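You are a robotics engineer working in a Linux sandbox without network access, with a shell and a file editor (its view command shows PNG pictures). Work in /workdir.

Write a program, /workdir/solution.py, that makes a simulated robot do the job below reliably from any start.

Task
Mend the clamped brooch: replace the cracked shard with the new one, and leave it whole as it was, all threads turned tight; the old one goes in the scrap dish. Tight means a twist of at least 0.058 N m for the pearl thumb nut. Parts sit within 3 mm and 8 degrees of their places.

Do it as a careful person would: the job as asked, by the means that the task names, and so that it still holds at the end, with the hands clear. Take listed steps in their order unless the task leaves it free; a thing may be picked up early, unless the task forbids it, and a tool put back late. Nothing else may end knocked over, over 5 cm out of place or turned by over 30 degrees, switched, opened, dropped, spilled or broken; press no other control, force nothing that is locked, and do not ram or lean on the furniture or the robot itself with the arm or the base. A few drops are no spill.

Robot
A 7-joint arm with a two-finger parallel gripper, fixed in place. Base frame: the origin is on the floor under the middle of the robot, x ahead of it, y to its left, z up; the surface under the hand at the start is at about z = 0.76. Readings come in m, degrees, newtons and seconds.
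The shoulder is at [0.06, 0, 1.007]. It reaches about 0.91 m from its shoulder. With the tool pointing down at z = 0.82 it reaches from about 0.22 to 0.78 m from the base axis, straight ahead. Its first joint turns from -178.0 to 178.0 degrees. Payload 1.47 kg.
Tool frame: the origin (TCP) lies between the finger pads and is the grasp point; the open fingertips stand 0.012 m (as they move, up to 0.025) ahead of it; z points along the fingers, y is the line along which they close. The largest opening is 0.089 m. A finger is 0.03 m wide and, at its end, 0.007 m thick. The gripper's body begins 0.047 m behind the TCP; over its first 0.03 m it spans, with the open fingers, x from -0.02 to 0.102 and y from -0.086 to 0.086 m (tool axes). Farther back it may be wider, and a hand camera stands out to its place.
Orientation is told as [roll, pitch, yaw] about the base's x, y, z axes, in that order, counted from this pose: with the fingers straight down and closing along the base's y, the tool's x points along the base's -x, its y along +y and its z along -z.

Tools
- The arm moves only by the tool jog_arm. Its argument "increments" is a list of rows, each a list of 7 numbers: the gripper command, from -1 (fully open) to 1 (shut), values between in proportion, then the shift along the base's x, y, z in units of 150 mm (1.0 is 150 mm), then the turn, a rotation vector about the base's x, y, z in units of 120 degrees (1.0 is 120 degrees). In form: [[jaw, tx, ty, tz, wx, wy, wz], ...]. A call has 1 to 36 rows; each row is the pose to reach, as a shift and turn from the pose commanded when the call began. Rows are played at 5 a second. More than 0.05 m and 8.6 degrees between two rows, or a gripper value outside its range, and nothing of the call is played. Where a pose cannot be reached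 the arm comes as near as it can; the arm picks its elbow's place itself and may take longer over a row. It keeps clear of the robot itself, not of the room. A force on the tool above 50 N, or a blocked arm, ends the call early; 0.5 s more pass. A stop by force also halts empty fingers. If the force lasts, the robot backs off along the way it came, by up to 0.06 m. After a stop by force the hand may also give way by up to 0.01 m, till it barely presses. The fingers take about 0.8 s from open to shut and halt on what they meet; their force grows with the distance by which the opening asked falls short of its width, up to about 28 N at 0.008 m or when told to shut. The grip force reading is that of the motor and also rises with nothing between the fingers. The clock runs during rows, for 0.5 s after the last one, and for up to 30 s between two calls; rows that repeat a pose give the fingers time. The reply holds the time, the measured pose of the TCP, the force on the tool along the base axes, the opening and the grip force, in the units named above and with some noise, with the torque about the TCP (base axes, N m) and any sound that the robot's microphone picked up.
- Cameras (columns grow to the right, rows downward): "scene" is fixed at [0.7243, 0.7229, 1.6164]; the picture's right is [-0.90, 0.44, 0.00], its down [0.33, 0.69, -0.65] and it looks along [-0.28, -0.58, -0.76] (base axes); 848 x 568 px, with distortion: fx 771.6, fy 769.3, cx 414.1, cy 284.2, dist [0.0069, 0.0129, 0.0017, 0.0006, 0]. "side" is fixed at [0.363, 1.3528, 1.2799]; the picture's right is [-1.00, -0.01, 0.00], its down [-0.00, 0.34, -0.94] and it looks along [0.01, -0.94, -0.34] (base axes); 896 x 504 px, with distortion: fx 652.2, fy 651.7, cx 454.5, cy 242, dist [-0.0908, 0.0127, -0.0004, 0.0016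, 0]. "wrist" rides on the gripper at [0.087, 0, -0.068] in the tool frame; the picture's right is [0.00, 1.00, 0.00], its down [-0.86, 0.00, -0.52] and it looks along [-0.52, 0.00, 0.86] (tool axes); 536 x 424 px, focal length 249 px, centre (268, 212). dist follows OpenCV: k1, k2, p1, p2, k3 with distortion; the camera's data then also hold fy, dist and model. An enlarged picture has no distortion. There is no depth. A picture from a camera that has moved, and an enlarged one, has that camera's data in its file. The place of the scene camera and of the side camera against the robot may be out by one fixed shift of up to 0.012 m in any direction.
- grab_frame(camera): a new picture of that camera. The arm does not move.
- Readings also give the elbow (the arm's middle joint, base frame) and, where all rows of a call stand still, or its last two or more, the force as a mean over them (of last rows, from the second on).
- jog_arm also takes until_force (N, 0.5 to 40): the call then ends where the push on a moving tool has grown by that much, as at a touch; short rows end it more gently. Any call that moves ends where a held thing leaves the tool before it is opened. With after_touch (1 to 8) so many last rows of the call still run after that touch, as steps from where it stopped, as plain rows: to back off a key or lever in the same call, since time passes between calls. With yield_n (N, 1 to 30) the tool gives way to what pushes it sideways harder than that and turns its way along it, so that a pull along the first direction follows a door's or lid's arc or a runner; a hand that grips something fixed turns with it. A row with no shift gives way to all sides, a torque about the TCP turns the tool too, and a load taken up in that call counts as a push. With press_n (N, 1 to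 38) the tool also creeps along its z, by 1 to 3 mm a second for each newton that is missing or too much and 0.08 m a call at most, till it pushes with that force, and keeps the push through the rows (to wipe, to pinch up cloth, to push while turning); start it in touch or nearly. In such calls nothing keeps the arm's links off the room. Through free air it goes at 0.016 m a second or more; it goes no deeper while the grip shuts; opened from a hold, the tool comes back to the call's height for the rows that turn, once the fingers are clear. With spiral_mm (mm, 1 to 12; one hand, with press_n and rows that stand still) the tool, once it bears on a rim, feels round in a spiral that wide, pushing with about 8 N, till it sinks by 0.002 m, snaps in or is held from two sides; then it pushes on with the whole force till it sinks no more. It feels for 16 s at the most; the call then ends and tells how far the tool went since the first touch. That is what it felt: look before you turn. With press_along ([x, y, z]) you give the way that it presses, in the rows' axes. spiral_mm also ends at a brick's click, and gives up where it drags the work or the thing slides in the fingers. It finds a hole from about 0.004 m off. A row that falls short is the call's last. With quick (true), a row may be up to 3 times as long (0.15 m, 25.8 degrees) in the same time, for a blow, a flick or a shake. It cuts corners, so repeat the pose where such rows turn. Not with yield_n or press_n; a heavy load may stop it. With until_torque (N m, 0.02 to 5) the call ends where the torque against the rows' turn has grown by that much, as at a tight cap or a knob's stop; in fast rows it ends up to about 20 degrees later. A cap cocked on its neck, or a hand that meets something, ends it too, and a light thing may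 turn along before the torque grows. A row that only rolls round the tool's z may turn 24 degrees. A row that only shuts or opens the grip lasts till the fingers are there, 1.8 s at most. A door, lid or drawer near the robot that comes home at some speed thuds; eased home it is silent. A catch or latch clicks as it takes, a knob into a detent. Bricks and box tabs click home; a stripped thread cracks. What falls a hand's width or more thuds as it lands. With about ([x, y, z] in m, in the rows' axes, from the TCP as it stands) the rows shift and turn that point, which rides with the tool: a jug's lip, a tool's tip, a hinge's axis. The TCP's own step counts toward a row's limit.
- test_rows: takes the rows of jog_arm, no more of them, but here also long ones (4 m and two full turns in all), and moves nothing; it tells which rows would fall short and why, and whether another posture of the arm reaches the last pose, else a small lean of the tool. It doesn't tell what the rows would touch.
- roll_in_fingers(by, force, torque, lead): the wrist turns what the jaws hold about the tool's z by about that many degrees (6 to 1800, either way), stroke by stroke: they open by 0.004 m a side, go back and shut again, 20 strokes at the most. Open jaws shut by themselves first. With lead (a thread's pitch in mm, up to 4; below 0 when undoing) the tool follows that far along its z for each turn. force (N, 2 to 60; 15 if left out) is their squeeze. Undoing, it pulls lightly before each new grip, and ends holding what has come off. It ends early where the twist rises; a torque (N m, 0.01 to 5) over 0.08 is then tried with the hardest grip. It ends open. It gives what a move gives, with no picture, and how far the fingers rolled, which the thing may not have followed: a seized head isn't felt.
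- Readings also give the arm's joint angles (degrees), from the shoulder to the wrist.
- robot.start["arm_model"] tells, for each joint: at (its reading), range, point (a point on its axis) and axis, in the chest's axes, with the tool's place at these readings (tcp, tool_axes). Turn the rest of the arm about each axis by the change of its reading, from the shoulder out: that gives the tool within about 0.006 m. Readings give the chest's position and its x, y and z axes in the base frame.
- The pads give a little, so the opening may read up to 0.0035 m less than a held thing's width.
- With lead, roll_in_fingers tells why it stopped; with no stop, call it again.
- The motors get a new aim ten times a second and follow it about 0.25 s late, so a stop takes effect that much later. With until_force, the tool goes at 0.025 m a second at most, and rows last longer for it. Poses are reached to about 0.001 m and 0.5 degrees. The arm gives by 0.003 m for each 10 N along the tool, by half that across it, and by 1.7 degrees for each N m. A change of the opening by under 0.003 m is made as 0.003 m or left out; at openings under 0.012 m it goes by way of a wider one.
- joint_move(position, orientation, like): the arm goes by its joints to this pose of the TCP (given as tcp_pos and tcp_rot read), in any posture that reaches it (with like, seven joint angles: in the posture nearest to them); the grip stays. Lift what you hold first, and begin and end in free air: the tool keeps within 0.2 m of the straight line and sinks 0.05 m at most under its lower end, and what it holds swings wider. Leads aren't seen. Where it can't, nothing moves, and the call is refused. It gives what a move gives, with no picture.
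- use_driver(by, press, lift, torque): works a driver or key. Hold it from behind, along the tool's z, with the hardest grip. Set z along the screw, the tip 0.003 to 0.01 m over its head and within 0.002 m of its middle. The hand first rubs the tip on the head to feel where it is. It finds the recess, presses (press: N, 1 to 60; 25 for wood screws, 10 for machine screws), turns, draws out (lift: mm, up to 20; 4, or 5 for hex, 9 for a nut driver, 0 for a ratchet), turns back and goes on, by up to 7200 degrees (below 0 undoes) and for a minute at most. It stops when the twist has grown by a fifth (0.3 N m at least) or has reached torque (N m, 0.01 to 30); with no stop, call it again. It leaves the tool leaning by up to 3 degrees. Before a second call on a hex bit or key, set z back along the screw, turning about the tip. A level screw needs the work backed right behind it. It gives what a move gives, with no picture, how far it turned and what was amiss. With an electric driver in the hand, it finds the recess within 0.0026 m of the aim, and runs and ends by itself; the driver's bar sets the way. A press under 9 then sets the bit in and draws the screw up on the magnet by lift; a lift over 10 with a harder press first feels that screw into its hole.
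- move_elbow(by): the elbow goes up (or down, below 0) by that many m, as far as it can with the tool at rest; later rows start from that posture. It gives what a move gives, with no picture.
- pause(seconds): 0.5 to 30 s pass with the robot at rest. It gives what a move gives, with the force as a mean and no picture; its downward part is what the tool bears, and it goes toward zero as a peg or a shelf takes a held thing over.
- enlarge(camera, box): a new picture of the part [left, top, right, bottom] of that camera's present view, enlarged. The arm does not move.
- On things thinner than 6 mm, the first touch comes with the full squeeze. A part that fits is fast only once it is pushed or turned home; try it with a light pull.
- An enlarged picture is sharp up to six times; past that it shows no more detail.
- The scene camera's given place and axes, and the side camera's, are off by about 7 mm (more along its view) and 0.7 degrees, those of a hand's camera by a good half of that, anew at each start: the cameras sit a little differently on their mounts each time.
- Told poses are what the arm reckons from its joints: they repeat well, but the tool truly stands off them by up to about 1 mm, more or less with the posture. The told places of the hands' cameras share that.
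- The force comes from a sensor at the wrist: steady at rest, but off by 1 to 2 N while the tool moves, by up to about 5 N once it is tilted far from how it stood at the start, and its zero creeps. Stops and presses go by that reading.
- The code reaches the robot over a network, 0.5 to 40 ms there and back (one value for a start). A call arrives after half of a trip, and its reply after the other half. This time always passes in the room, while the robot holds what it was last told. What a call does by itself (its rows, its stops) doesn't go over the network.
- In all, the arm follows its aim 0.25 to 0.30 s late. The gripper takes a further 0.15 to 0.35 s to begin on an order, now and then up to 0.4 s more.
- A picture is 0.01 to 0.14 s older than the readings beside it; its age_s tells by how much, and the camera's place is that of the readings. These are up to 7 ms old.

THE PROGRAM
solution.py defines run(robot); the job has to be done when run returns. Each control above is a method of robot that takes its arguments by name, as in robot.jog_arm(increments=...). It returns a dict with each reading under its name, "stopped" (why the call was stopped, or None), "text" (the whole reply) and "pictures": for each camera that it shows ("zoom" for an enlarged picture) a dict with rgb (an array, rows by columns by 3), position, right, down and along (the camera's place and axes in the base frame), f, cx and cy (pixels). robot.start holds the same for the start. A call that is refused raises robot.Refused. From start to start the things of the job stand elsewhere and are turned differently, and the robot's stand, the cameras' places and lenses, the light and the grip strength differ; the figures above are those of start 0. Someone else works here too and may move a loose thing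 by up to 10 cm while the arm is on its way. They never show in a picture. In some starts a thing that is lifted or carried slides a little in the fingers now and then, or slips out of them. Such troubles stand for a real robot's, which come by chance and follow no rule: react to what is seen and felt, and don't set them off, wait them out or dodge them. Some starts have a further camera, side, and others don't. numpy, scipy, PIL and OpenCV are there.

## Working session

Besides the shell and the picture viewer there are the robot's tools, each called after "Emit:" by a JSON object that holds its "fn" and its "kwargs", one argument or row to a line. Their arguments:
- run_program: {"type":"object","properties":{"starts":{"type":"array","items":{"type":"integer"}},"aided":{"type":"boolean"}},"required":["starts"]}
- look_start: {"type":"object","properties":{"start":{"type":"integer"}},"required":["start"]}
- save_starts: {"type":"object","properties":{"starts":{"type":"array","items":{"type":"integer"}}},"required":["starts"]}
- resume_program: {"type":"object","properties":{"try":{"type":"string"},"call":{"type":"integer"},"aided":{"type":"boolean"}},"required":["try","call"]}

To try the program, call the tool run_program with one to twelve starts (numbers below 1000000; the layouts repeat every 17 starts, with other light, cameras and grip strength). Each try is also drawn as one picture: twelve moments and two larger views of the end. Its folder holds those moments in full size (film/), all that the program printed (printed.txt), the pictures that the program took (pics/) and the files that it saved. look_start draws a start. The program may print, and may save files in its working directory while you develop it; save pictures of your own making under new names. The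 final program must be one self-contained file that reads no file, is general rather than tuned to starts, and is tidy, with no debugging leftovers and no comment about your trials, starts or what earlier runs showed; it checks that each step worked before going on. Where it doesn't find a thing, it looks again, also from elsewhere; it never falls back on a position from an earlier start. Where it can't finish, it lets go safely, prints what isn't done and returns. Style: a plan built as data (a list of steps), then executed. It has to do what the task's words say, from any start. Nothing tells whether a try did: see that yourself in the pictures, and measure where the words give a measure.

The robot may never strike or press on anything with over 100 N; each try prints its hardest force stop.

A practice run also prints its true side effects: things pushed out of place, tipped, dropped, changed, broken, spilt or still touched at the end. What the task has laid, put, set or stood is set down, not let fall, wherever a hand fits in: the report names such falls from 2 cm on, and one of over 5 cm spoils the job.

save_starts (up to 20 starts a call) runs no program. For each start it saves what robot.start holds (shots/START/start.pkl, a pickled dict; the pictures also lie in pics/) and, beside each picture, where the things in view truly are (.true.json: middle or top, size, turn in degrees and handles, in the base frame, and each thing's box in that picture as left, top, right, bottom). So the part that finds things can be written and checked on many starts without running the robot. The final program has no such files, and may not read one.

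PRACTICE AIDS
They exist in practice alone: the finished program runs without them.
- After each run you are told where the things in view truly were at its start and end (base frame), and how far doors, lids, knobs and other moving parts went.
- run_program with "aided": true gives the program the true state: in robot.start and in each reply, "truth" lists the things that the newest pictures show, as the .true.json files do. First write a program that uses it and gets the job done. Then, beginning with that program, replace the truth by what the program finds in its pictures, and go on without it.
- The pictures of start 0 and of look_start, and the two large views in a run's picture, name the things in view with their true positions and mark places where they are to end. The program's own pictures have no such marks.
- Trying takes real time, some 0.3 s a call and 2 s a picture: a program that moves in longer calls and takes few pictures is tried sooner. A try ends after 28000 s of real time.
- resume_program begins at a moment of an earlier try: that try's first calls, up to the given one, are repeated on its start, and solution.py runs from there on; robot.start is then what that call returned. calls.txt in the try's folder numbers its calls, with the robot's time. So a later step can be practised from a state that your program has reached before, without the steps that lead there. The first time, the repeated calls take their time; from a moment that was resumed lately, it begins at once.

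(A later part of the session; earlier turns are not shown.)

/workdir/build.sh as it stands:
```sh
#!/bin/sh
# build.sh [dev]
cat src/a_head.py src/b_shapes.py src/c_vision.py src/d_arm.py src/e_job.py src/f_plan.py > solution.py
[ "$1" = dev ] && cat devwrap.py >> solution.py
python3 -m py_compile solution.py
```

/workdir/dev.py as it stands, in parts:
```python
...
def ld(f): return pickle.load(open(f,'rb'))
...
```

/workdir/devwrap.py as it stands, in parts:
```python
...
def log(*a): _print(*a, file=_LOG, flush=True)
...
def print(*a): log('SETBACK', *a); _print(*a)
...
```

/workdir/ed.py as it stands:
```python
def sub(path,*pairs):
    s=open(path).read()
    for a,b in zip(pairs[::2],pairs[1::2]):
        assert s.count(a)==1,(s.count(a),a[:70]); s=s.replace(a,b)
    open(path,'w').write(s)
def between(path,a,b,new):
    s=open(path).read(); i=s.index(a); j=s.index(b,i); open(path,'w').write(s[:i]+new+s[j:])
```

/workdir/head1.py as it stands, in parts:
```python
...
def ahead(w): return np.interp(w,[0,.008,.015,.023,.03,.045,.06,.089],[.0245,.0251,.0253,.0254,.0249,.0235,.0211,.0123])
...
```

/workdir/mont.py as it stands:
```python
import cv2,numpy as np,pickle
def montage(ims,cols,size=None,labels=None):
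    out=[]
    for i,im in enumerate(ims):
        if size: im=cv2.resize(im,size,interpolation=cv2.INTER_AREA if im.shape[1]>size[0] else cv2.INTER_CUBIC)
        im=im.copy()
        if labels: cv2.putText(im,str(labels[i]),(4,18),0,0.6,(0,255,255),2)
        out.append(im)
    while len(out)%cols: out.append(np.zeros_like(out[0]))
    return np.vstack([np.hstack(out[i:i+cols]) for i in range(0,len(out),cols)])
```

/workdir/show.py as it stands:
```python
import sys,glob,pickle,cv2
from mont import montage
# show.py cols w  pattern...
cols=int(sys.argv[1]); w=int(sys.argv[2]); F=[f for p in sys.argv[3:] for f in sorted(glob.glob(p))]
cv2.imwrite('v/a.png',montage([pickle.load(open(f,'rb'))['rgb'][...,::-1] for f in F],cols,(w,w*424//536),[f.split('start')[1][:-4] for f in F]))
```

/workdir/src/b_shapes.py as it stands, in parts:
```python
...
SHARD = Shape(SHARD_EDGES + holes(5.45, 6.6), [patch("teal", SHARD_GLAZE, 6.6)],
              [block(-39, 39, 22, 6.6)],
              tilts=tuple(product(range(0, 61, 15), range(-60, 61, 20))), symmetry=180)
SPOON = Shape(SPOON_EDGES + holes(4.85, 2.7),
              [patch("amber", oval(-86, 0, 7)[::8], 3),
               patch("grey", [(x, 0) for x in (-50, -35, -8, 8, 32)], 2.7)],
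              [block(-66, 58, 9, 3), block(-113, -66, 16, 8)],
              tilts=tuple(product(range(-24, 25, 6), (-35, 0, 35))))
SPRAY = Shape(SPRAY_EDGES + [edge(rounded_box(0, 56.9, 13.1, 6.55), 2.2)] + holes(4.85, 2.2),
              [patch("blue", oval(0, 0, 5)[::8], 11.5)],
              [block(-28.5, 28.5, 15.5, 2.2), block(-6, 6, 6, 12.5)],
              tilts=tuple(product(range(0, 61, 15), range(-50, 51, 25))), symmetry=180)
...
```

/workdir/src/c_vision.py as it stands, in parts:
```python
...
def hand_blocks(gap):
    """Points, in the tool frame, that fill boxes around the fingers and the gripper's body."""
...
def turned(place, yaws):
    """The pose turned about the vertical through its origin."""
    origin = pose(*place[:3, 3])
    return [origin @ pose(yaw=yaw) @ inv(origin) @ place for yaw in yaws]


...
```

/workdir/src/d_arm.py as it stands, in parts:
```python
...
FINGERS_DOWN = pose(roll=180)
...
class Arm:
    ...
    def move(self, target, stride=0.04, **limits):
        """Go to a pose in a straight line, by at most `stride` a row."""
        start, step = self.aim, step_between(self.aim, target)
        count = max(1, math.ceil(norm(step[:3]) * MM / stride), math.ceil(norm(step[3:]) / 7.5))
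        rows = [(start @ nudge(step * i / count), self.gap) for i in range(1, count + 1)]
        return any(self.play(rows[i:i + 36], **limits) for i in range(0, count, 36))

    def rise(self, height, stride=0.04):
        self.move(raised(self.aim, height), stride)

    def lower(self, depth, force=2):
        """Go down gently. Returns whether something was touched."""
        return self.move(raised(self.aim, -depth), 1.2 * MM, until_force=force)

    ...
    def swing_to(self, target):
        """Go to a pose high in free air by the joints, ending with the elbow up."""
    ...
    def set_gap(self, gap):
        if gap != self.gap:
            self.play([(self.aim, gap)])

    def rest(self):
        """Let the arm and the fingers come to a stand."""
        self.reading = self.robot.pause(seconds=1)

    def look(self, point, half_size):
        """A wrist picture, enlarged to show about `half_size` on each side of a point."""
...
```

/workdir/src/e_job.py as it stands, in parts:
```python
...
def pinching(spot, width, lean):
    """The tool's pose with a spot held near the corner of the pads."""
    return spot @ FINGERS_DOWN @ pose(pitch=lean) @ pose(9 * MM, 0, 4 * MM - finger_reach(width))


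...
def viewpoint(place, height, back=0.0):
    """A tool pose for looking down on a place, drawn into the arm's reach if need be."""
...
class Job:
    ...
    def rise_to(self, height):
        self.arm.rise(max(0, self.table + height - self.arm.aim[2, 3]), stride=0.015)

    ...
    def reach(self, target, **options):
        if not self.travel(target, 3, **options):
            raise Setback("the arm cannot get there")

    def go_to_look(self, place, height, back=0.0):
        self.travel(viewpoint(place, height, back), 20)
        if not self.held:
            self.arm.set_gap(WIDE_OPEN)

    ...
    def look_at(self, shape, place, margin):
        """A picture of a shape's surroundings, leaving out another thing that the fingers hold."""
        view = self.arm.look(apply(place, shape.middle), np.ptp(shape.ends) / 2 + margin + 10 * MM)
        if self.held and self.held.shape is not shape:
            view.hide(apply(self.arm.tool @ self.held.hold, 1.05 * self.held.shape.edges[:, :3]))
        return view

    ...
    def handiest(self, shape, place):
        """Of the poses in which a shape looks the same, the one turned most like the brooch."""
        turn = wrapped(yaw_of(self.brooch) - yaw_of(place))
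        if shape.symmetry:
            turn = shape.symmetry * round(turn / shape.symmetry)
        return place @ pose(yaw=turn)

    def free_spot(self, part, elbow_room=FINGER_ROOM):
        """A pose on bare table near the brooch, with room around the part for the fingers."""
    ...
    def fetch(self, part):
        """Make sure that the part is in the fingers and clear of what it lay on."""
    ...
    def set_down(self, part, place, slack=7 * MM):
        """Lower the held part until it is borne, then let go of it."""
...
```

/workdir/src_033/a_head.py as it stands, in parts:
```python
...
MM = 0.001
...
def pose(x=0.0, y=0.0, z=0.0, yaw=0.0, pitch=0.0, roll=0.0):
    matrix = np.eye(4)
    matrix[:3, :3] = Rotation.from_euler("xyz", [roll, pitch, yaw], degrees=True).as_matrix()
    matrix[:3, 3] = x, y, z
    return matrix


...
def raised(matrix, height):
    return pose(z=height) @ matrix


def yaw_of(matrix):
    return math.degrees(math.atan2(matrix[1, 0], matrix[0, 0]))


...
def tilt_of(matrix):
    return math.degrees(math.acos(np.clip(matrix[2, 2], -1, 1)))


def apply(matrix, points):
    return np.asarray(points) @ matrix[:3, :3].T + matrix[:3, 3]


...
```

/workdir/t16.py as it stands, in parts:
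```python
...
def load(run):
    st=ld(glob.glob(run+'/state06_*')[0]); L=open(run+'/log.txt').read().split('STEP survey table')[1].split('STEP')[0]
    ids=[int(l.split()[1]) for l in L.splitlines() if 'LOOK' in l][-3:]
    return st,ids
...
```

View /workdir/runs/034_start506/film.png

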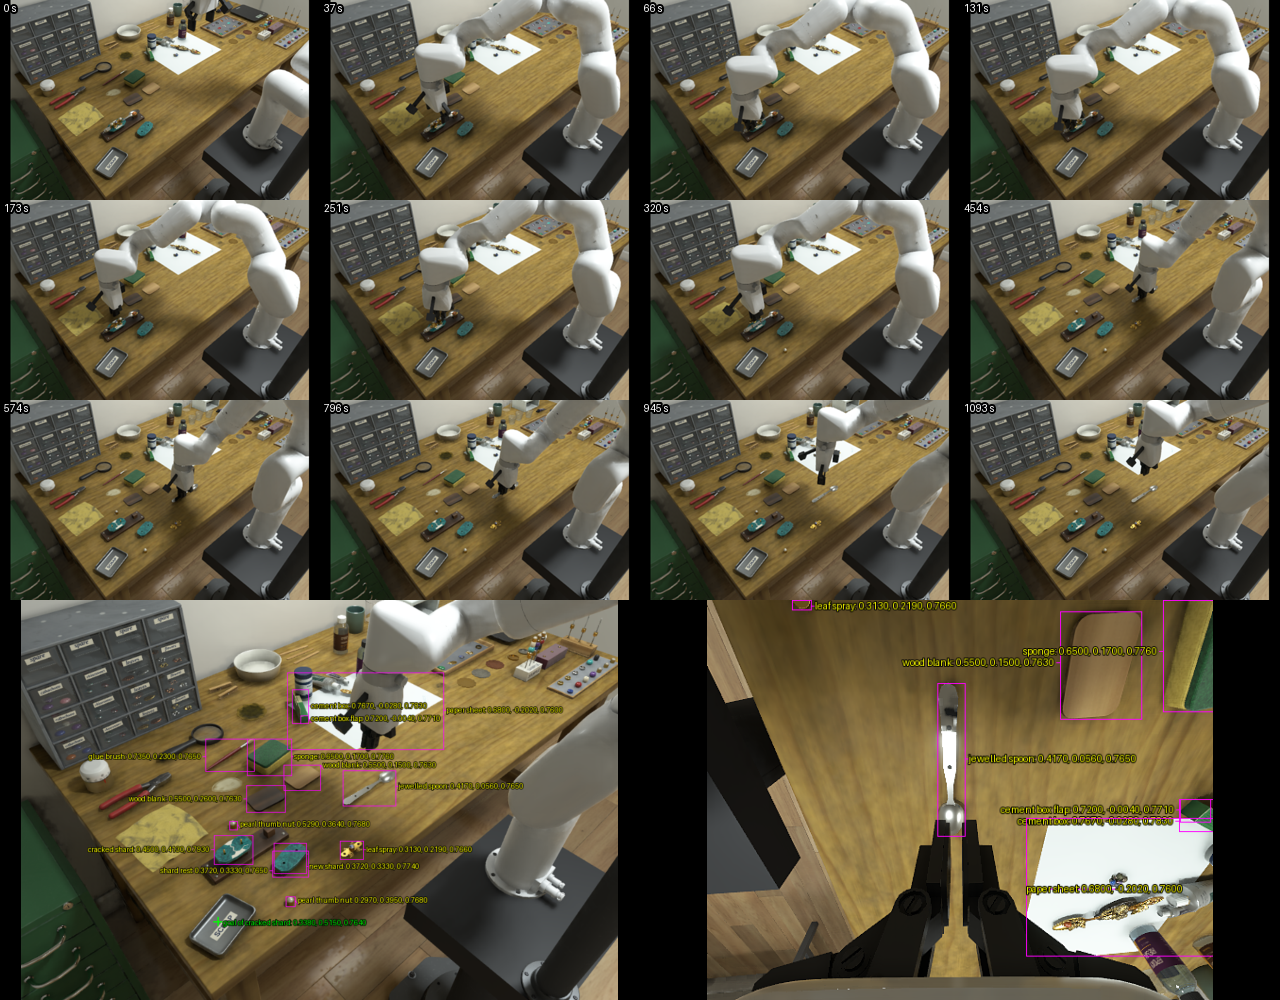

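```bash
cd /workdir && export OMP_NUM_THREADS=1 OPENBLAS_NUM_THREADS=1 && cp -r src src_034; cat > t20.py <<'E'
from dev import *
st=ld('shots/0/start.pkl'); print([(j['range']) for j in st['arm_model']['joints']] if 'joints' in st['arm_model'] else st['arm_model'])
def box(*span): return MM*np.array(list(product(*span)))
def hand(gap): return np.vstack(hand_blocks(gap)[1:]+[box((36,110),(-22,22),(-100,-50)),box((-20,36),(-50,50),(-77,-47)),box((-40,40),(-62,62),(-150,-77)),box((-50,50),(-50,50),(-300,-150))])
for name,shape,x,z,w,com in (('spoon',SPOON,45,1.4,18,-45),('shard',SHARD,-24,3.3,41,0),('spray',SPRAY,-24,1,13,0)):
  for L in (45,60,70):
    spot=pose(x*MM,0,z*MM,180 if x>0 else 0)@pose(roll=180)
    tool=pinching(spot,w*MM,L); H=apply(tool,hand((w+7)*MM)); P=shape.edges[:,:3]; R=[]
    for pitch,roll in product(range(-85,86,5),repeat=2):
        p=pose(pitch=pitch,roll=roll); low=apply(p,P)[:,2].min()
        c=apply(p,H)[:,2].min()-low
        if c>6*MM: R.append((round((apply(p,[com*MM,0,3*MM])[2]-low)*1000),round(tilt_of(p)),pitch,roll,round(c*1000),round(tilt_of(p@tool@FINGERS_DOWN))))
    print(name,L,'min fall',sorted(r for r in R if r[1]<70)[:3],'min tilt',sorted(R,key=lambda r:r[1])[:1],'roll0',sorted(r for r in R if r[3]==0)[:1])
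E
python3 t20.py; python3 show.py 3 480 runs/034_start506/019.pkl runs/034_start506/02[0126].pkl runs/034_start506/016.pkl
```

```text
{'at': [78.02, -45.81, -42.61, 116.28, -29.42, 99.52, -139.96], 'range': [[-175.0, 175.0], [-116.0, 118.0], [-175.0, 175.0], [-3.0, 181.0], [-175.0, 175.0], [-95.0, 178.0], [-175.0, 175.0]], 'point': [[0.06, 0.0, 0.0], [0.06, 0.0, 0.0], [0.0164, -0.2055, 0.2042], [0.0567, -0.1865, 0.232], [0.3314, -0.0056, 0.3549], [0.3314, -0.0056, 0.3549], [0.3895, 0.0433, 0.2578]], 'axis': [[0.0, 0.0, 1.0], [-0.9782, 0.2076, 0.0], [-0.1489, -0.7014, 0.6971], [-0.622, 0.6145, 0.4854], [0.7552, 0.6344, 0.1646], [-0.6433, 0.7656, 0.001], [-0.0013, 0.0002, -1.0]], 'slides': [False, False, False, False, False, False, False], 'tcp': [0.3893, 0.0434, 0.108], 'tool_axes': [[-1.0, 0.0, 0.0013], [0.0, 1.0, 0.0002], [-0.0013, 0.0002, -1.0]]}
spoon 45 min fall [(46, 64, -40, -55, 8, 82), (46, 64, -40, 55, 8, 82), (46, 67, -40, -60, 16, 79)] min tilt [(52, 50, -50, -5, 7, 85)] roll0 [(52, 50, -50, 0, 8, 85)]
spoon 60 min fall [(38, 64, -30, -60, 7, 77), (38, 64, -30, 60, 7, 77), (38, 69, -30, -65, 16, 76)] min tilt [(48, 45, -45, -5, 13, 75)] roll0 [(48, 45, -45, 0, 14, 75)]
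spoon 70 min fall [(34, 67, -25, -65, 12, 75), (34, 67, -25, 65, 12, 75), (38, 60, -30, -55, 12, 73)] min tilt [(44, 40, -40, -5, 12, 70)] roll0 [(44, 40, -40, 0, 13, 70)]
shard 45 min fall [] min tilt [(39, 81, 80, -30, 7, 54)] roll0 [(39, 85, 85, 0, 16, 50)]
shard 60 min fall [] min tilt [(38, 70, 65, -35, 8, 52)] roll0 [(37, 70, 70, 0, 13, 50)]
shard 70 min fall [(34, 60, 60, 5, 8, 50), (34, 69, 45, -60, 7, 57), (34, 69, 45, 60, 7, 57)] min tilt [(35, 60, 60, -5, 9, 50)] roll0 [(35, 60, 60, 0, 9, 50)]
spray 45 min fall [] min tilt [(28, 85, 85, -25, 7, 50)] roll0 [(28, 85, 85, 0, 7, 50)]
spray 60 min fall [] min tilt [(27, 73, 70, -30, 6, 48)] roll0 [(28, 75, 75, 0, 17, 45)]
spray 70 min fall [(25, 67, 60, -40, 9, 47), (25, 67, 60, 40, 9, 47), (25, 69, 60, -45, 12, 46)] min tilt [(26, 65, 65, -10, 13, 45)] roll0 [(26, 65, 65, 0, 13, 45)]
```

View /workdir/v/a.png

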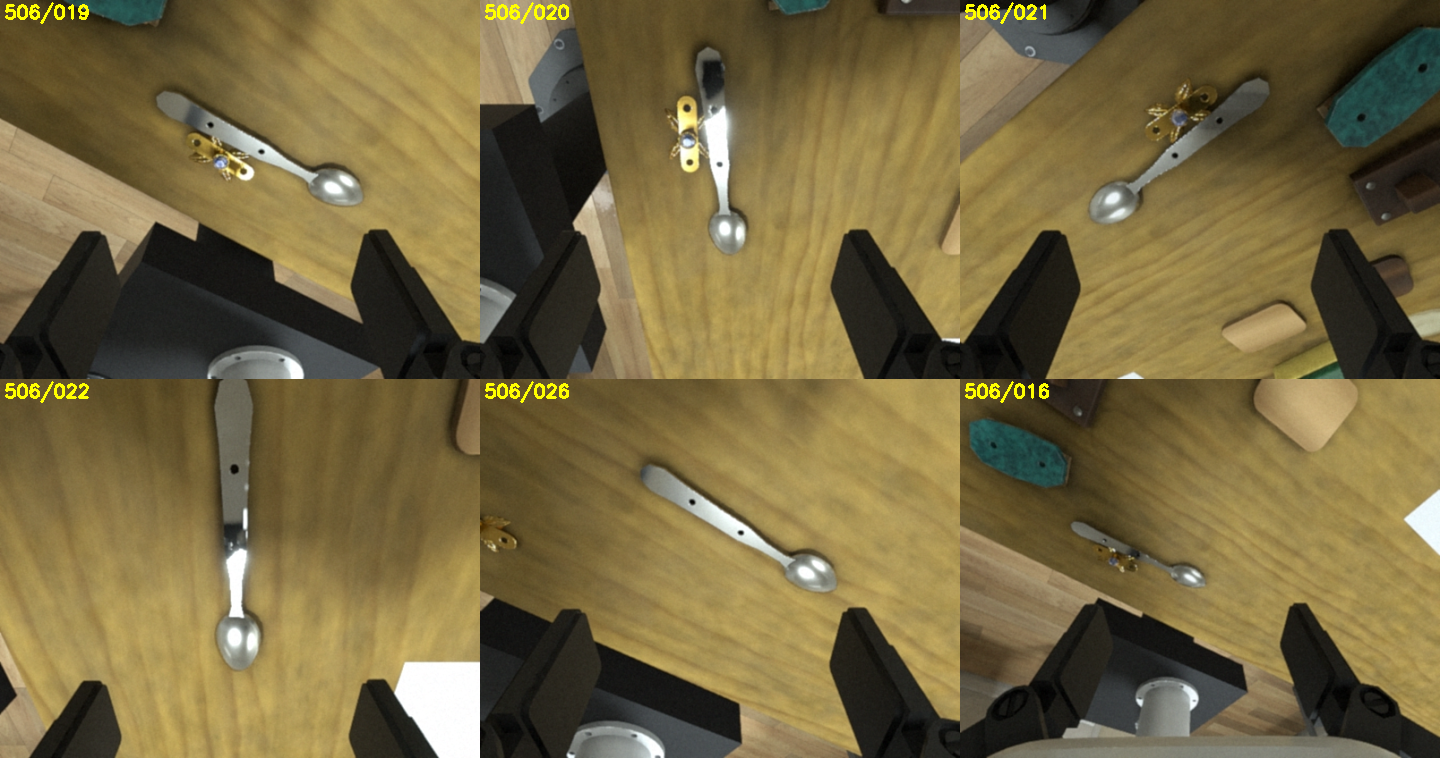

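```bash
cd /workdir && export OMP_NUM_THREADS=1 OPENBLAS_NUM_THREADS=1
cat > body_flip.py <<'E'

def tru(job, part):
    return [(t['centre'], t['yaw'], t['tilt']) for t in job.arm.robot.last.get('truth') or [] if t['name'].endswith(part.name) and 'tilt' in t]
def flip(job, part, x, width, slope):
    arm = job.arm
    end = apply(part.place, [x * MM, 0, 1.5 * MM]); ahead = apply(part.place, part.shape.middle) - end
    yaw = math.degrees(math.atan2(ahead[1], ahead[0]))
    target = pinching(pose(*end, yaw), width * MM, 70)
    arm.set_gap((width + 12) * MM)
    job.reach(raised(target, 0.12)); job.reach(raised(target, 0.03))
    log('JOINTS', arm.reading['joint angles'])
    if arm.lower(35 * MM): arm.rise(1 * MM)
    arm.robot.grab_frame(camera='scene')
    arm.set_gap(0); job.grip = arm.width
    arm.rise(24 * MM, stride=3 * MM); job.rise_to(0.25)
    over = pose(*arm.aim[:3, 3], yaw) @ FINGERS_DOWN @ pose(pitch=slope) @ pose(yaw=180)
    arm.swing_to(over); arm.robot.grab_frame(camera='scene')
    arm.move(raised(over, job.table + (abs(x) + abs(part.shape.ends[x < 0]) / MM) * MM + 0.03 - over[2, 3]))
    log('JOINTS', arm.reading['joint angles'])
    arm.lower(0.09); arm.robot.grab_frame(camera='scene')
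    arm.set_gap(job.grip + 14 * MM); arm.rest(); arm.robot.grab_frame(camera='scene')
    job.rise_to(0.25); arm.swing_to(viewpoint(pose(*part.place[:3, 3], yaw_of(job.brooch)), 0.22))
def shots(job, part):
    centre = pose(*part.place[:2, 3], job.table, yaw_of(job.brooch))
    for side in turned(centre, (-55, 0, 55)):
        job.go_to_look(side, 0.13); job.look_at(part.shape, raised(side, 15 * MM), 60 * MM)
    log('TRUE', part.name, tru(job, part))
def body(job, robot):
    for name, x, width, slope in (('leaf spray', -24, 13, 45), ('new shard', -27, 41, 50), ('spoon', 45, 18, 70)):
        part = job.things[name]
        job.fetch(part); spot = job.free_spot(part, 0.09)
        if x > 0: spot = spot @ pose(-0.055, yaw=180)
        job.set_down(part, spot)
        flip(job, part, x, width, slope); shots(job, part)
    job.rise_to(0.2)
E
python3 harness.py 034_start501 11 body_flip.py
```

```text
resume 034_start501 call 179
```

Emit:
{"fn": "resume_program", "kwargs": {
  "try": "034_start501",
  "call": 179,
  "aided": true
}}

```text
start 501: the program ran to its end; ended at 632 s after 135 calls; force stops 0; side effects: none; picture: runs/035_start501/film.png
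truly, at the start (base frame, m): new shard middle [0.363, 0.296, 0.774], turned -71.0 degrees; jewelled spoon middle [0.45, 0.385, 0.798], turned -90.0 degrees; leaf spray middle [0.45, 0.413, 0.806], turned -90.0 degrees; pearl thumb nut middle [0.45, 0.433, 0.811], turned -90.0 degrees; pearl thumb nut middle [0.45, 0.393, 0.811], turned -90.0 degrees; cracked shard middle [0.45, 0.413, 0.793], turned -90.0 degrees; scrap dish top [0.338, 0.494, 0.764], turned -87.0 degrees; shard rest middle [0.363, 0.296, 0.765], turned -75.0 degrees; scrap dish middle [0.338, 0.494, 0.768], turned -87.0 degrees; wood blank middle [0.55, 0.26, 0.763], turned -94.0 degrees
truly, at the end (base frame, m): new shard middle [0.391, -0.063, 0.763], turned -78.0 degrees; jewelled spoon middle [0.456, 0.1, 0.765], turned 89.0 degrees; leaf spray middle [0.347, 0.087, 0.766], turned -91.0 degrees; pearl thumb nut middle [0.531, 0.36, 0.768], turned -55.0 degrees; pearl thumb nut middle [0.307, 0.209, 0.768], turned -55.0 degrees; cracked shard middle [0.338, 0.494, 0.767], turned -88.0 degrees; scrap dish top [0.338, 0.494, 0.764], turned -87.0 degrees; wood blank middle [0.55, 0.15, 0.763], turned -87.0 degrees; wood blank middle [0.55, 0.26, 0.763], turned -94.0 degrees; sponge middle [0.65, 0.17, 0.776]; shard rest middle [0.363, 0.296, 0.765], turned -75.0 degrees; cement box flap middle [0.72, -0.004, 0.771], turned to -0.0 degrees (shut 0.0, open 150.0); glue brush middle [0.735, 0.23, 0.765], turned -82.0 degrees; cement box middle [0.767, -0.028, 0.783], turned -27.0 degrees; paper sheet middle [0.68, -0.202, 0.76], its own corners [[0.541, -0.025, 0.76], [0.541, -0.38, 0.76], [0.82, -0.38, 0.76], [0.82, -0.025, 0.76]], 100% lying open; scalloped plaque middle [0.857, 0.074, 0.762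], turned -90.0 degrees
truly, parts that move: dial turns from 0 (shut) to 355 (open) degrees: 0 at the start, 0 to 0 on the way, 0 at the end; cement box flap turns from 0 (shut) to 150 (open) degrees: -0 at the start, -0 to -0 on the way, -0 at the end
```

```bash
cd /workdir && grep -v "jog.*\[\] " runs/035_start501/log.txt | sed 's/  */ /g' | cut -c1-170; ls runs/035_start501/pics | tr '\n' ' '
```

```text
 LOOK 1 call 2
 find SPRAY [0.83, 0.83, 0.47, 0.34] 0.94 [379.1 153.1 759.7] [-0.4 -0.6 0.1]
 jog 6 401.0 21 ['until_force'] z 28.8 e [ 0. -0.1 0.4] F [-0.1, 0.6, -0.3] w 0.0197 0.0 
 LOOK 2 call 7
 find SPRAY [0.87, 0.86, 0.34, 0.34] 0.85 [378.9 152.9 759.7] [-0.2 0.2 -0.1]
 LOOK 3 call 9
 find SPRAY [0.87, 0.86, 0.27, 0.25] 0.85 [379.3 153. 759.7] [-0.1 -0.2 -0. ]
 jog 14 411.8 24 ['until_force'] z 28.6 e [ 0.2 -0.4 9.8] F [-0.3, 0.4, -0.3] w 0.012 27.9 stopped in row 18: the force on the tool changed by as much 
JOINTS [7.0, 24.5, -38.5, 143.4, 62.0, 91.2, -172.1]
 jog 21 425.2 30 ['until_force'] z 23.6 e [ 0. -0.2 11.7] F [0.0, -0.1, -0.4] w 0.0247 0.0 stopped in row 22: the force on the tool changed by as much 
 SWING from [4.6, -18.9, -37.4, 144.5, 46.0, 93.7, -133.3]
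 SWING to [-44.4, -30.3, 16.1, 143.1, 44.9, 94.4, 49.9] None
JOINTS [-41.9, -9.3, 21.3, 155.3, 50.6, 65.5, 33.1]
 jog 30 446.4 36 ['until_force'] z 39.1 e [-0.1 -0.2 0.2] F [-0.3, 0.4, -0.4] w 0.0 22.1 
 jog 31 449.3 36 ['until_force'] z 27.6 e [ 0.1 -0.8 31.9] F [0.4, 0.2, 0.1] w 0.0 23.3 stopped in row 12: the force on the tool changed by as much 
 SWING from [-41.8, -30.1, 14.0, 143.3, 44.2, 93.6, 50.6]
 SWING to [39.2, -37.1, -19.5, 145.4, -12.3, 70.8, -62.4] None
 LOOK 4 call 40
 LOOK 5 call 42
 LOOK 6 call 44
TRUE leaf spray [([0.347, 0.087, 0.766], -91.0, 0)]
 LOOK 7 call 46
 find SHARD [0.9, 0.9, 0.36, 0.32] 1.0 [363.1 296.5 770.4] [ 0.1 0.2 -0. ]
 jog 50 475.7 21 ['until_force'] z 35.0 e [ 0.3 -0.2 0. ] F [-0.8, 0.7, -0.5] w 0.0576 0.0 
 LOOK 8 call 51
 find SHARD [0.87, 0.86, 0.57, 0.17] 1.0 [363.3 296.5 770.4] [-0.1 -0.2 -0.6]
 LOOK 9 call 53
 find SHARD [0.85, 0.84, 0.32, 0.32] 0.99 [363.2 296.5 770.4] [-0.1 -0.1 -0.6]
 jog 58 488.5 24 ['until_force'] z 24.1 e [ 0.7 -0.1 9.7] F [-0.7, 0.3, 0.3] w 0.0439 28.3 stopped in row 18: the force on the tool changed by as much 
JOINTS [80.8, -54.3, -122.1, 124.7, 8.6, 71.1, -130.3]
 jog 65 503.3 30 ['until_force'] z 23.4 e [-0. 0.3 11.9] F [-0.5, 0.2, 0.4] w 0.0535 0.0 stopped in row 22: the force on the tool changed by as much 
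 SWING from [60.2, -39.1, -93.5, 122.5, 23.0, 89.9, -118.6]
 SWING to [-48.1, -4.9, 8.0, 122.8, 36.9, 97.8, 42.7] None
JOINTS [-45.4, 9.9, 8.0, 132.4, 37.6, 76.4, 30.7]
 jog 74 523.5 36 ['until_force'] z 65.3 e [-0.1 -0.3 13.2] F [-0.6, -0.1, -0.4] w 0.0353 25.2 stopped in row 27: the force on the tool changed by as much 
 SWING from [-45.1, -4.9, 5.2, 122.7, 36.8, 97.7, 42.9]
 SWING to [61.9, -50.4, -52.7, 137.4, -38.4, 81.2, -61.1] None
 LOOK 10 call 83
 LOOK 11 call 85
 LOOK 12 call 87
TRUE new shard [([0.391, -0.063, 0.763], -78.0, 180)]
 LOOK 13 call 89
 find SPOON [0.89, 0.89, 0.77, 0.46] 0.93 [451. 153.2 761.7] [-0.3 -0.5 -0.1]
 jog 93 551.0 21 ['until_force'] z 28.1 e [ 0.3 -0. -0.4] F [-0.6, 0.3, -0.7] w 0.0175 0.0 
 LOOK 14 call 94
 find SPOON [0.86, 0.85, 0.25, 0.26] 0.9 [451.1 153.8 761.7] [ 0.7 -0.1 -0.1]
 LOOK 15 call 96
 find SPOON [0.89, 0.89, 0.27, 0.19] 1.0 [451.3 153.9 761.7] [ 0.7 -0.3 -0.1]
 jog 102 565.9 24 ['until_force'] z 30.5 e [-0.1 -0. 13.7] F [-0.5, 0.9, -0.8] w 0.0072 27.5 stopped in row 14: the force on the tool changed by as much 
JOINTS [78.0, -98.7, -105.0, 128.3, -35.2, 61.4, -86.3]
 jog 110 583.6 30 ['until_force'] z 23.4 e [-0.2 0.3 5.8] F [-0.1, 0.1, 0.0] w 0.03 0.1 stopped in row 27: the force on the tool changed by as much 
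 SWING from [78.3, -88.9, -80.0, 129.7, -18.3, 66.2, -72.4]
 SWING to [-28.8, 3.5, 1.7, 124.9, 57.5, 97.0, 44.8] None
JOINTS [-28.1, 10.1, 1.7, 127.0, 57.3, 91.7, 37.7]
 jog 119 604.4 36 ['until_force'] z 144.8 e [-0. 0. -0.] F [-0.1, 0.0, -0.5] w 0.018 28.1 
 jog 120 612.2 36 ['until_force'] z 102.8 e [0.2 0.2 0.6] F [0.0, -0.1, -0.5] w 0.018 27.9 
 jog 121 613.5 4 ['until_force'] z 97.9 e [ 0.2 -0.2 0.5] F [-0.3, 0.0, 0.6] w 0.018 28.3 
 SWING from [-28.0, 3.6, 0.7, 124.7, 57.6, 97.2, 44.8]
 SWING to [38.5, -12.8, -22.8, 126.5, -5.6, 65.7, -71.3] None
 LOOK 16 call 130
 LOOK 17 call 132
 LOOK 18 call 134
TRUE spoon [([0.456, 0.1, 0.765], 89.0, 169)]
212_zoom.json 212_zoom.png 214_zoom.json 214_zoom.png 219_zoom.json 219_zoom.png 221_zoom.json 221_zoom.png 236_scene.json 236_scene.png 241_scene.json 241_scene.png 245_scene.json 245_scene.png 248_scene.json 248_scene.png 253_zoom.json 253_zoom.png 255_zoom.json 255_zoom.png 257_zoom.json 257_zoom.png 259_zoom.json 259_zoom.png 264_zoom.json 264_zoom.png 267_zoom.json 267_zoom.png 282_scene.json 282_scene.png 287_scene.json 287_scene.png 290_scene.json 290_scene.png 293_scene.json 293_scene.png 298_zoom.json 298_zoom.png 300_zoom.json 300_zoom.png 302_zoom.json 302_zoom.png 304_zoom.json 304_zoom.png 309_zoom.json 309_zoom.png 311_zoom.json 311_zoom.png 329_scene.json 329_scene.png 334_scene.json 334_scene.png 339_scene.json 339_scene.png 342_scene.json 342_scene.png 347_zoom.json 347_zoom.png 349_zoom.json 349_zoom.png 351_zoom.json 351_zoom.png 
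```

```bash
cd /workdir && cat mont.py; cat > t21.py <<'E'
import cv2,glob,sys,json,numpy as np
from mont import montage
F=sorted(glob.glob(f'runs/{sys.argv[1]}/pics/*_scene.png'))[-int(sys.argv[2]):]
ims=[]
for f in F:
    j=json.load(open(f[:-3]+'json')); j=j.get('camera',j); p=np.array([float(a) for a in sys.argv[3:6]])-j['position']
    x,y=(int(j['f']*(p@j[a])/(p@j['along'])+j[c]) for a,c in (('right','cx'),('down','cy')))
    im=cv2.imread(f); x=np.clip(x,150,im.shape[1]-150); y=np.clip(y,120,im.shape[0]-120); ims.append(im[y-120:y+120,x-150:x+150])
cv2.imwrite('v/a.png',montage(ims,4,(375,300),[f[-13:-10] for f in F]))
E
python3 t21.py 035_start501 12 .39 0.0 .82 && grep -n "jog" runs/035_start501/log.txt | sed -n '17,27p;53,63p' | sed 's/  */ /g' | cut -c1-120
```

```text
import cv2,numpy as np,pickle
def montage(ims,cols,size=None,labels=None):
    out=[]
    for i,im in enumerate(ims):
        if size: im=cv2.resize(im,size,interpolation=cv2.INTER_AREA if im.shape[1]>size[0] else cv2.INTER_CUBIC)
        im=im.copy()
        if labels: cv2.putText(im,str(labels[i]),(4,18),0,0.6,(0,255,255),2)
        out.append(im)
    while len(out)%cols: out.append(np.zeros_like(out[0]))
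    return np.vstack([np.hstack(out[i:i+cols]) for i in range(0,len(out),cols)])
23: jog 20 420.2 3 [] z 46.8 e [-0.6 -0.7 -0.1] F [0.4, -0.1, -0.3] w 0.0247 0.1 
25: jog 21 425.2 30 ['until_force'] z 23.6 e [ 0. -0.2 11.7] F [0.0, -0.1, -0.4] w 0.0247 0.0 stopped in row 22: the for
26: jog 22 425.9 1 [] z 24.7 e [ 0.2 -0. 0.1] F [0.1, 0.1, -0.4] w 0.0247 0.1 
27: jog 24 427.3 1 [] z 24.7 e [ 0.2 -0. 0.1] F [0.1, 0.1, -0.5] w 0.0 23.2 
28: jog 25 429.4 8 [] z 48.5 e [-0.7 0.1 -0.1] F [0.1, 0.1, -0.2] w 0.0 22.6 
29: jog 26 432.8 14 [] z 249.8 e [ 0.3 -0. 0.1] F [-0.1, -0.1, 0.0] w 0.0 22.6 
32: jog 29 438.7 5 [] z 81.9 e [-0.4 -0.2 -0.2] F [-0.2, 0.1, -0.1] w 0.0 22.9 
34: jog 30 446.4 36 ['until_force'] z 39.1 e [-0.1 -0.2 0.2] F [-0.3, 0.4, -0.4] w 0.0 22.1 
35: jog 31 449.3 36 ['until_force'] z 27.6 e [ 0.1 -0.8 31.9] F [0.4, 0.2, 0.1] w 0.0 23.3 stopped in row 12: the force 
36: jog 33 450.5 1 [] z 28.4 e [ 0.6 -0.7 0.8] F [1.6, 0.5, 1.8] w 0.0137 0.1 
37: jog 36 455.6 15 [] z 250.0 e [-0.3 -0. 0.3] F [-0.2, 0.3, -0.5] w 0.0139 0.1 
76: jog 70 511.6 14 [] z 249.9 e [ 0.2 -0.3 0.2] F [-0.3, 0.0, -1.1] w 0.0355 26.7 
79: jog 73 517.6 4 [] z 95.3 e [ 0.3 -0.1 0. ] F [-0.1, 0.0, -0.6] w 0.0353 26.6 
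81: jog 74 523.5 36 ['until_force'] z 65.3 e [-0.1 -0.3 13.2] F [-0.6, -0.1, -0.4] w 0.0353 25.2 stopped in row 27: the 
82: jog 76 524.7 1 [] z 65.3 e [-0.1 -0.2 0. ] F [-0.6, 0.1, -0.3] w 0.0499 0.0 
83: jog 79 529.4 13 [] z 250.8 e [0.2 0. 1.1] F [-0.5, 0.2, -0.5] w 0.0499 0.0 
86: jog 81 534.4 8 [] z 129.8 e [-0.2 -0.6 0.1] F [-0.3, 0.6, -0.7] w 0.0499 0.1 
87: jog 82 535.7 1 [] z 130.0 e [0.2 0.2 0.3] F [-0.6, 0.5, -0.4] w 0.0888 0.0 
89: jog 84 538.0 8 [] z 130.2 e [0. 0.2 0.5] F [-0.7, 0.5, -0.5] w 0.0888 0.0 
91: jog 86 540.3 8 [] z 129.9 e [0.2 0.1 0.2] F [-0.5, 0.2, -0.4] w 0.0888 0.1 
94: jog 88 542.6 8 [] z 111.8 e [ 0.3 -0.6 0.1] F [-0.7, 0.9, -0.5] w 0.0888 0.2 
97: jog 90 544.3 1 [] z 111.8 e [ 0.2 -0.5 0.1] F [-0.7, 0.9, -0.4] w 0.0175 0.0 
```

View /workdir/v/a.png

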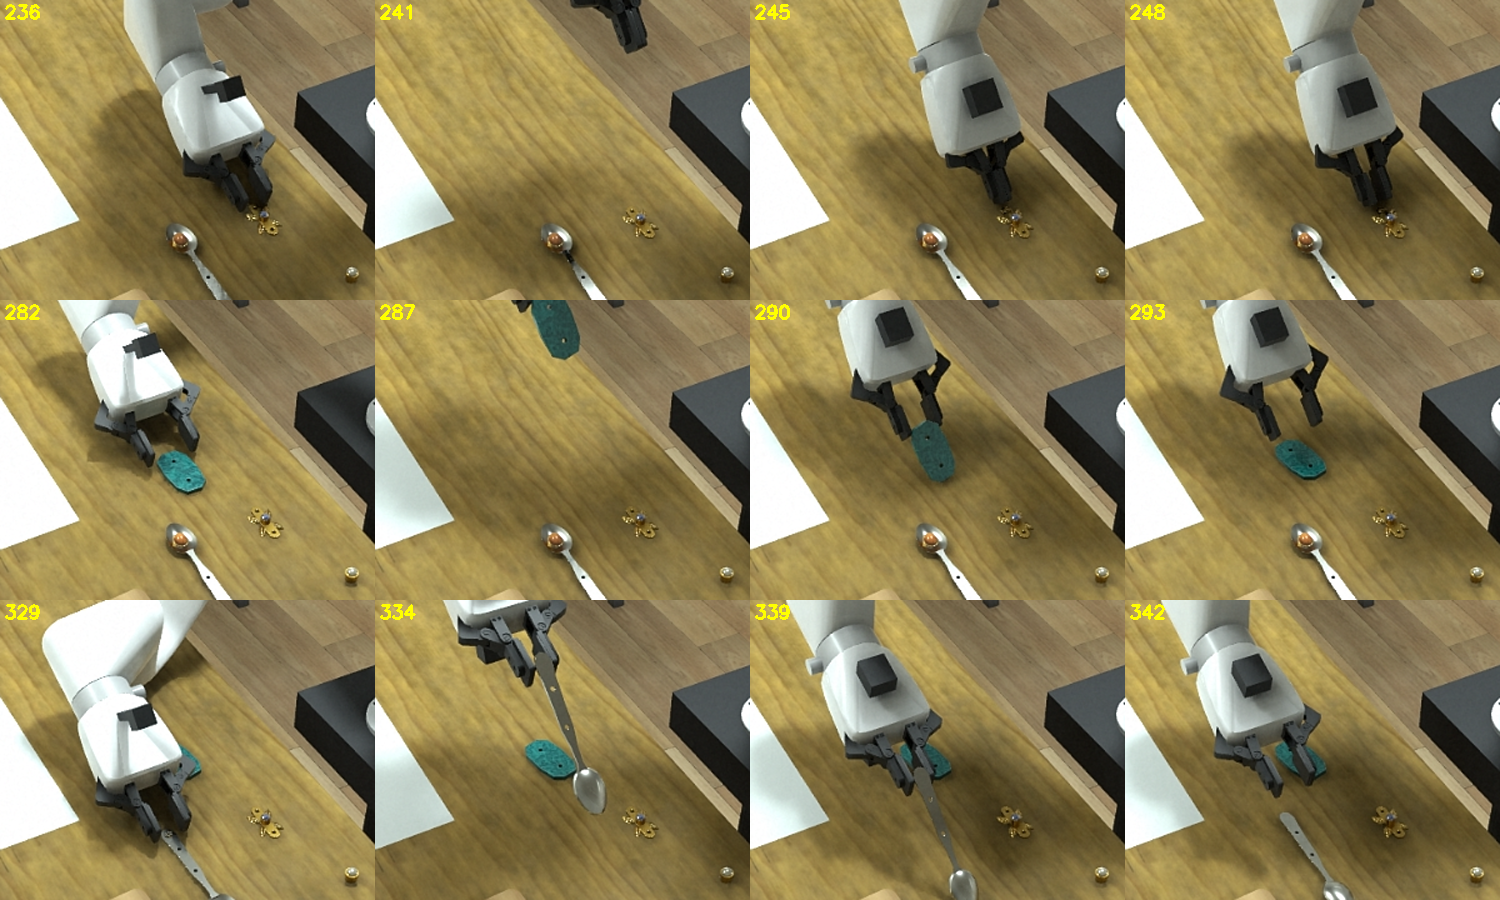

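```bash
cd /workdir && export OMP_NUM_THREADS=1 OPENBLAS_NUM_THREADS=1
python3 - <<'E'
s=open('/workdir/body_flip.py').read()
s=s[:s.index('def body(')]+'''def body(job, robot):
    arm = job.arm; part = job.things['leaf spray']
    def true_place():
        t = [t for t in robot.last['truth'] if t['name'] == 'leaf spray'][0]; return t
    job.fetch(part); spot = job.free_spot(part, 0.09); job.set_down(part, spot)
    yaw = yaw_of(spot)
    for k, (slope, roll) in enumerate(((70, 180), (70, 160), (75, 180), (65, 195), (70, 180))):
        job.go_to_look(pose(*part.place[:2, 3], job.table, yaw), 0.13); job.look_at(part.shape, part.place, 60 * MM)
        t = true_place(); part.place = pose(*t['centre'][:2], job.table, t['yaw']); part.place = job.handiest(SPRAY, part.place)
        if t['tilt'] > 20: break
        y = yaw_of(part.place)
        target = pinching(pose(*t['centre'][:2], job.table + 11 * MM, y) @ pose(4 * MM), 12 * MM, 70)
        arm.set_gap(22 * MM); job.reach(raised(target, 0.12)); job.reach(raised(target, 0.03)); arm.lower(30 * MM); arm.set_gap(0)
        log('W', arm.width); job.rise_to(0.25)
        over = pose(*arm.aim[:3, 3], yaw) @ FINGERS_DOWN @ pose(pitch=slope) @ pose(yaw=roll)
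        arm.swing_to(over); arm.move(raised(over, job.table + 0.1 - over[2, 3])); arm.set_gap(0.05); arm.rest()
        job.rise_to(0.25); arm.swing_to(viewpoint(pose(*part.place[:3, 3], yaw), 0.22)); arm.look(part.place[:3, 3], 0.2)
        part.place = pose(*true_place()['centre'][:2], job.table, yaw); shots(job, part)
    job.rise_to(0.2)
'''
open('/workdir/body_flip2.py','w').write(s)
E
python3 harness.py 034_start501 11 body_flip2.py
```

```text
resume 034_start501 call 179
```

Emit:
{"fn": "resume_program", "kwargs": {
  "try": "034_start501",
  "call": 179,
  "aided": true
}}

```text
start 501: the program crashed; ended at 433 s after 26 calls; force stops 0; side effects: sb spray is still touched; picture: runs/036_start501/film.png
truly, at the start (base frame, m): new shard middle [0.363, 0.296, 0.774], turned -71.0 degrees; jewelled spoon middle [0.45, 0.385, 0.798], turned -90.0 degrees; leaf spray middle [0.45, 0.413, 0.806], turned -90.0 degrees; pearl thumb nut middle [0.45, 0.433, 0.811], turned -90.0 degrees; pearl thumb nut middle [0.45, 0.393, 0.811], turned -90.0 degrees; cracked shard middle [0.45, 0.413, 0.793], turned -90.0 degrees; scrap dish top [0.338, 0.494, 0.764], turned -87.0 degrees; shard rest middle [0.363, 0.296, 0.765], turned -75.0 degrees; scrap dish middle [0.338, 0.494, 0.768], turned -87.0 degrees; wood blank middle [0.55, 0.26, 0.763], turned -94.0 degrees
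truly, at the end (base frame, m): new shard middle [0.363, 0.296, 0.774], turned -71.0 degrees; jewelled spoon middle [0.451, 0.126, 0.764], turned -90.0 degrees; leaf spray middle [0.346, 0.081, 0.99], turned -90.0 degrees; pearl thumb nut middle [0.531, 0.36, 0.768], turned -55.0 degrees; pearl thumb nut middle [0.307, 0.209, 0.768], turned -55.0 degrees; cracked shard middle [0.338, 0.494, 0.767], turned -88.0 degrees; scrap dish top [0.338, 0.494, 0.764], turned -87.0 degrees; wood blank middle [0.55, 0.15, 0.763], turned -87.0 degrees; shard rest middle [0.363, 0.296, 0.765], turned -75.0 degrees; wood blank middle [0.55, 0.26, 0.763], turned -94.0 degrees; sponge middle [0.65, 0.17, 0.776]; cement box flap middle [0.72, -0.004, 0.771], turned to -0.0 degrees (shut 0.0, open 150.0)
truly, parts that move: cement box flap turns from 0 (shut) to 150 (open) degrees: -0 at the start, -0 to -0 on the way, -0 at the end
Traceback (most recent call last):
  File "solution.py", line 1433, in run
    robot=_Rb(robot); body(_restore(robot),robot)
                      ~~~~^^^^^^^^^^^^^^^^^^^^^^^
  File "solution.py", line 1476, in body
    arm.swing_to(over); arm.move(raised(over, job.table + 0.1 - over[2, 3])); arm.set_gap(0.05); arm.rest()
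    ~~~~~~~~~~~~^^^^^^
  File "solution.py", line 1375, in _w
    def _w(s, t): log('   SWING from', s.reading['joint angles']); _sw(s, t); log('   SWING to', s.reading['joint angles'], s.reading['stopped'])
                                                                   ~~~^^^^^^
  File "solution.py", line 689, in swing_to
    self.reading = self.robot.joint_move(
                   ~~~~~~~~~~~~~~~~~~~~~^
  File "solution.py", line 1364, in f
    _N[0] += 1; r = getattr(s._r, n)(**k); s.last = r
                    ~~~~~~~~~~~~~~~~^^^^^
Refused: it found no way there; nothing moved
```

```bash
cd /workdir && export OMP_NUM_THREADS=1 OPENBLAS_NUM_THREADS=1 && python3 - <<'E'
from ed import *
sub('body_flip2.py',"""        arm.swing_to(over); arm.move(raised(over, job.table + 0.1 - over[2, 3]))""","""        way = -1 if arm.reading['joint angles'][6] > 0 else 1
        arm.move(arm.aim @ pose(yaw=90 * way)); arm.move(over); log('JOINTS', arm.reading['joint angles']); arm.move(raised(over, job.table + 0.1 - over[2, 3]))""",
"job.rise_to(0.25); arm.swing_to(viewpoint(pose(*part.place[:3, 3], yaw), 0.22)); arm.look","job.rise_to(0.25); arm.move(arm.aim @ pose(yaw=-90 * way)); arm.move(arm.aim @ pose(yaw=-90 * way)); job.go_to_look(pose(*part.place[:3, 3], yaw), 0.22); arm.look")
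E
python3 harness.py 034_start501 11 body_flip2.py
```

```text
resume 034_start501 call 179
```

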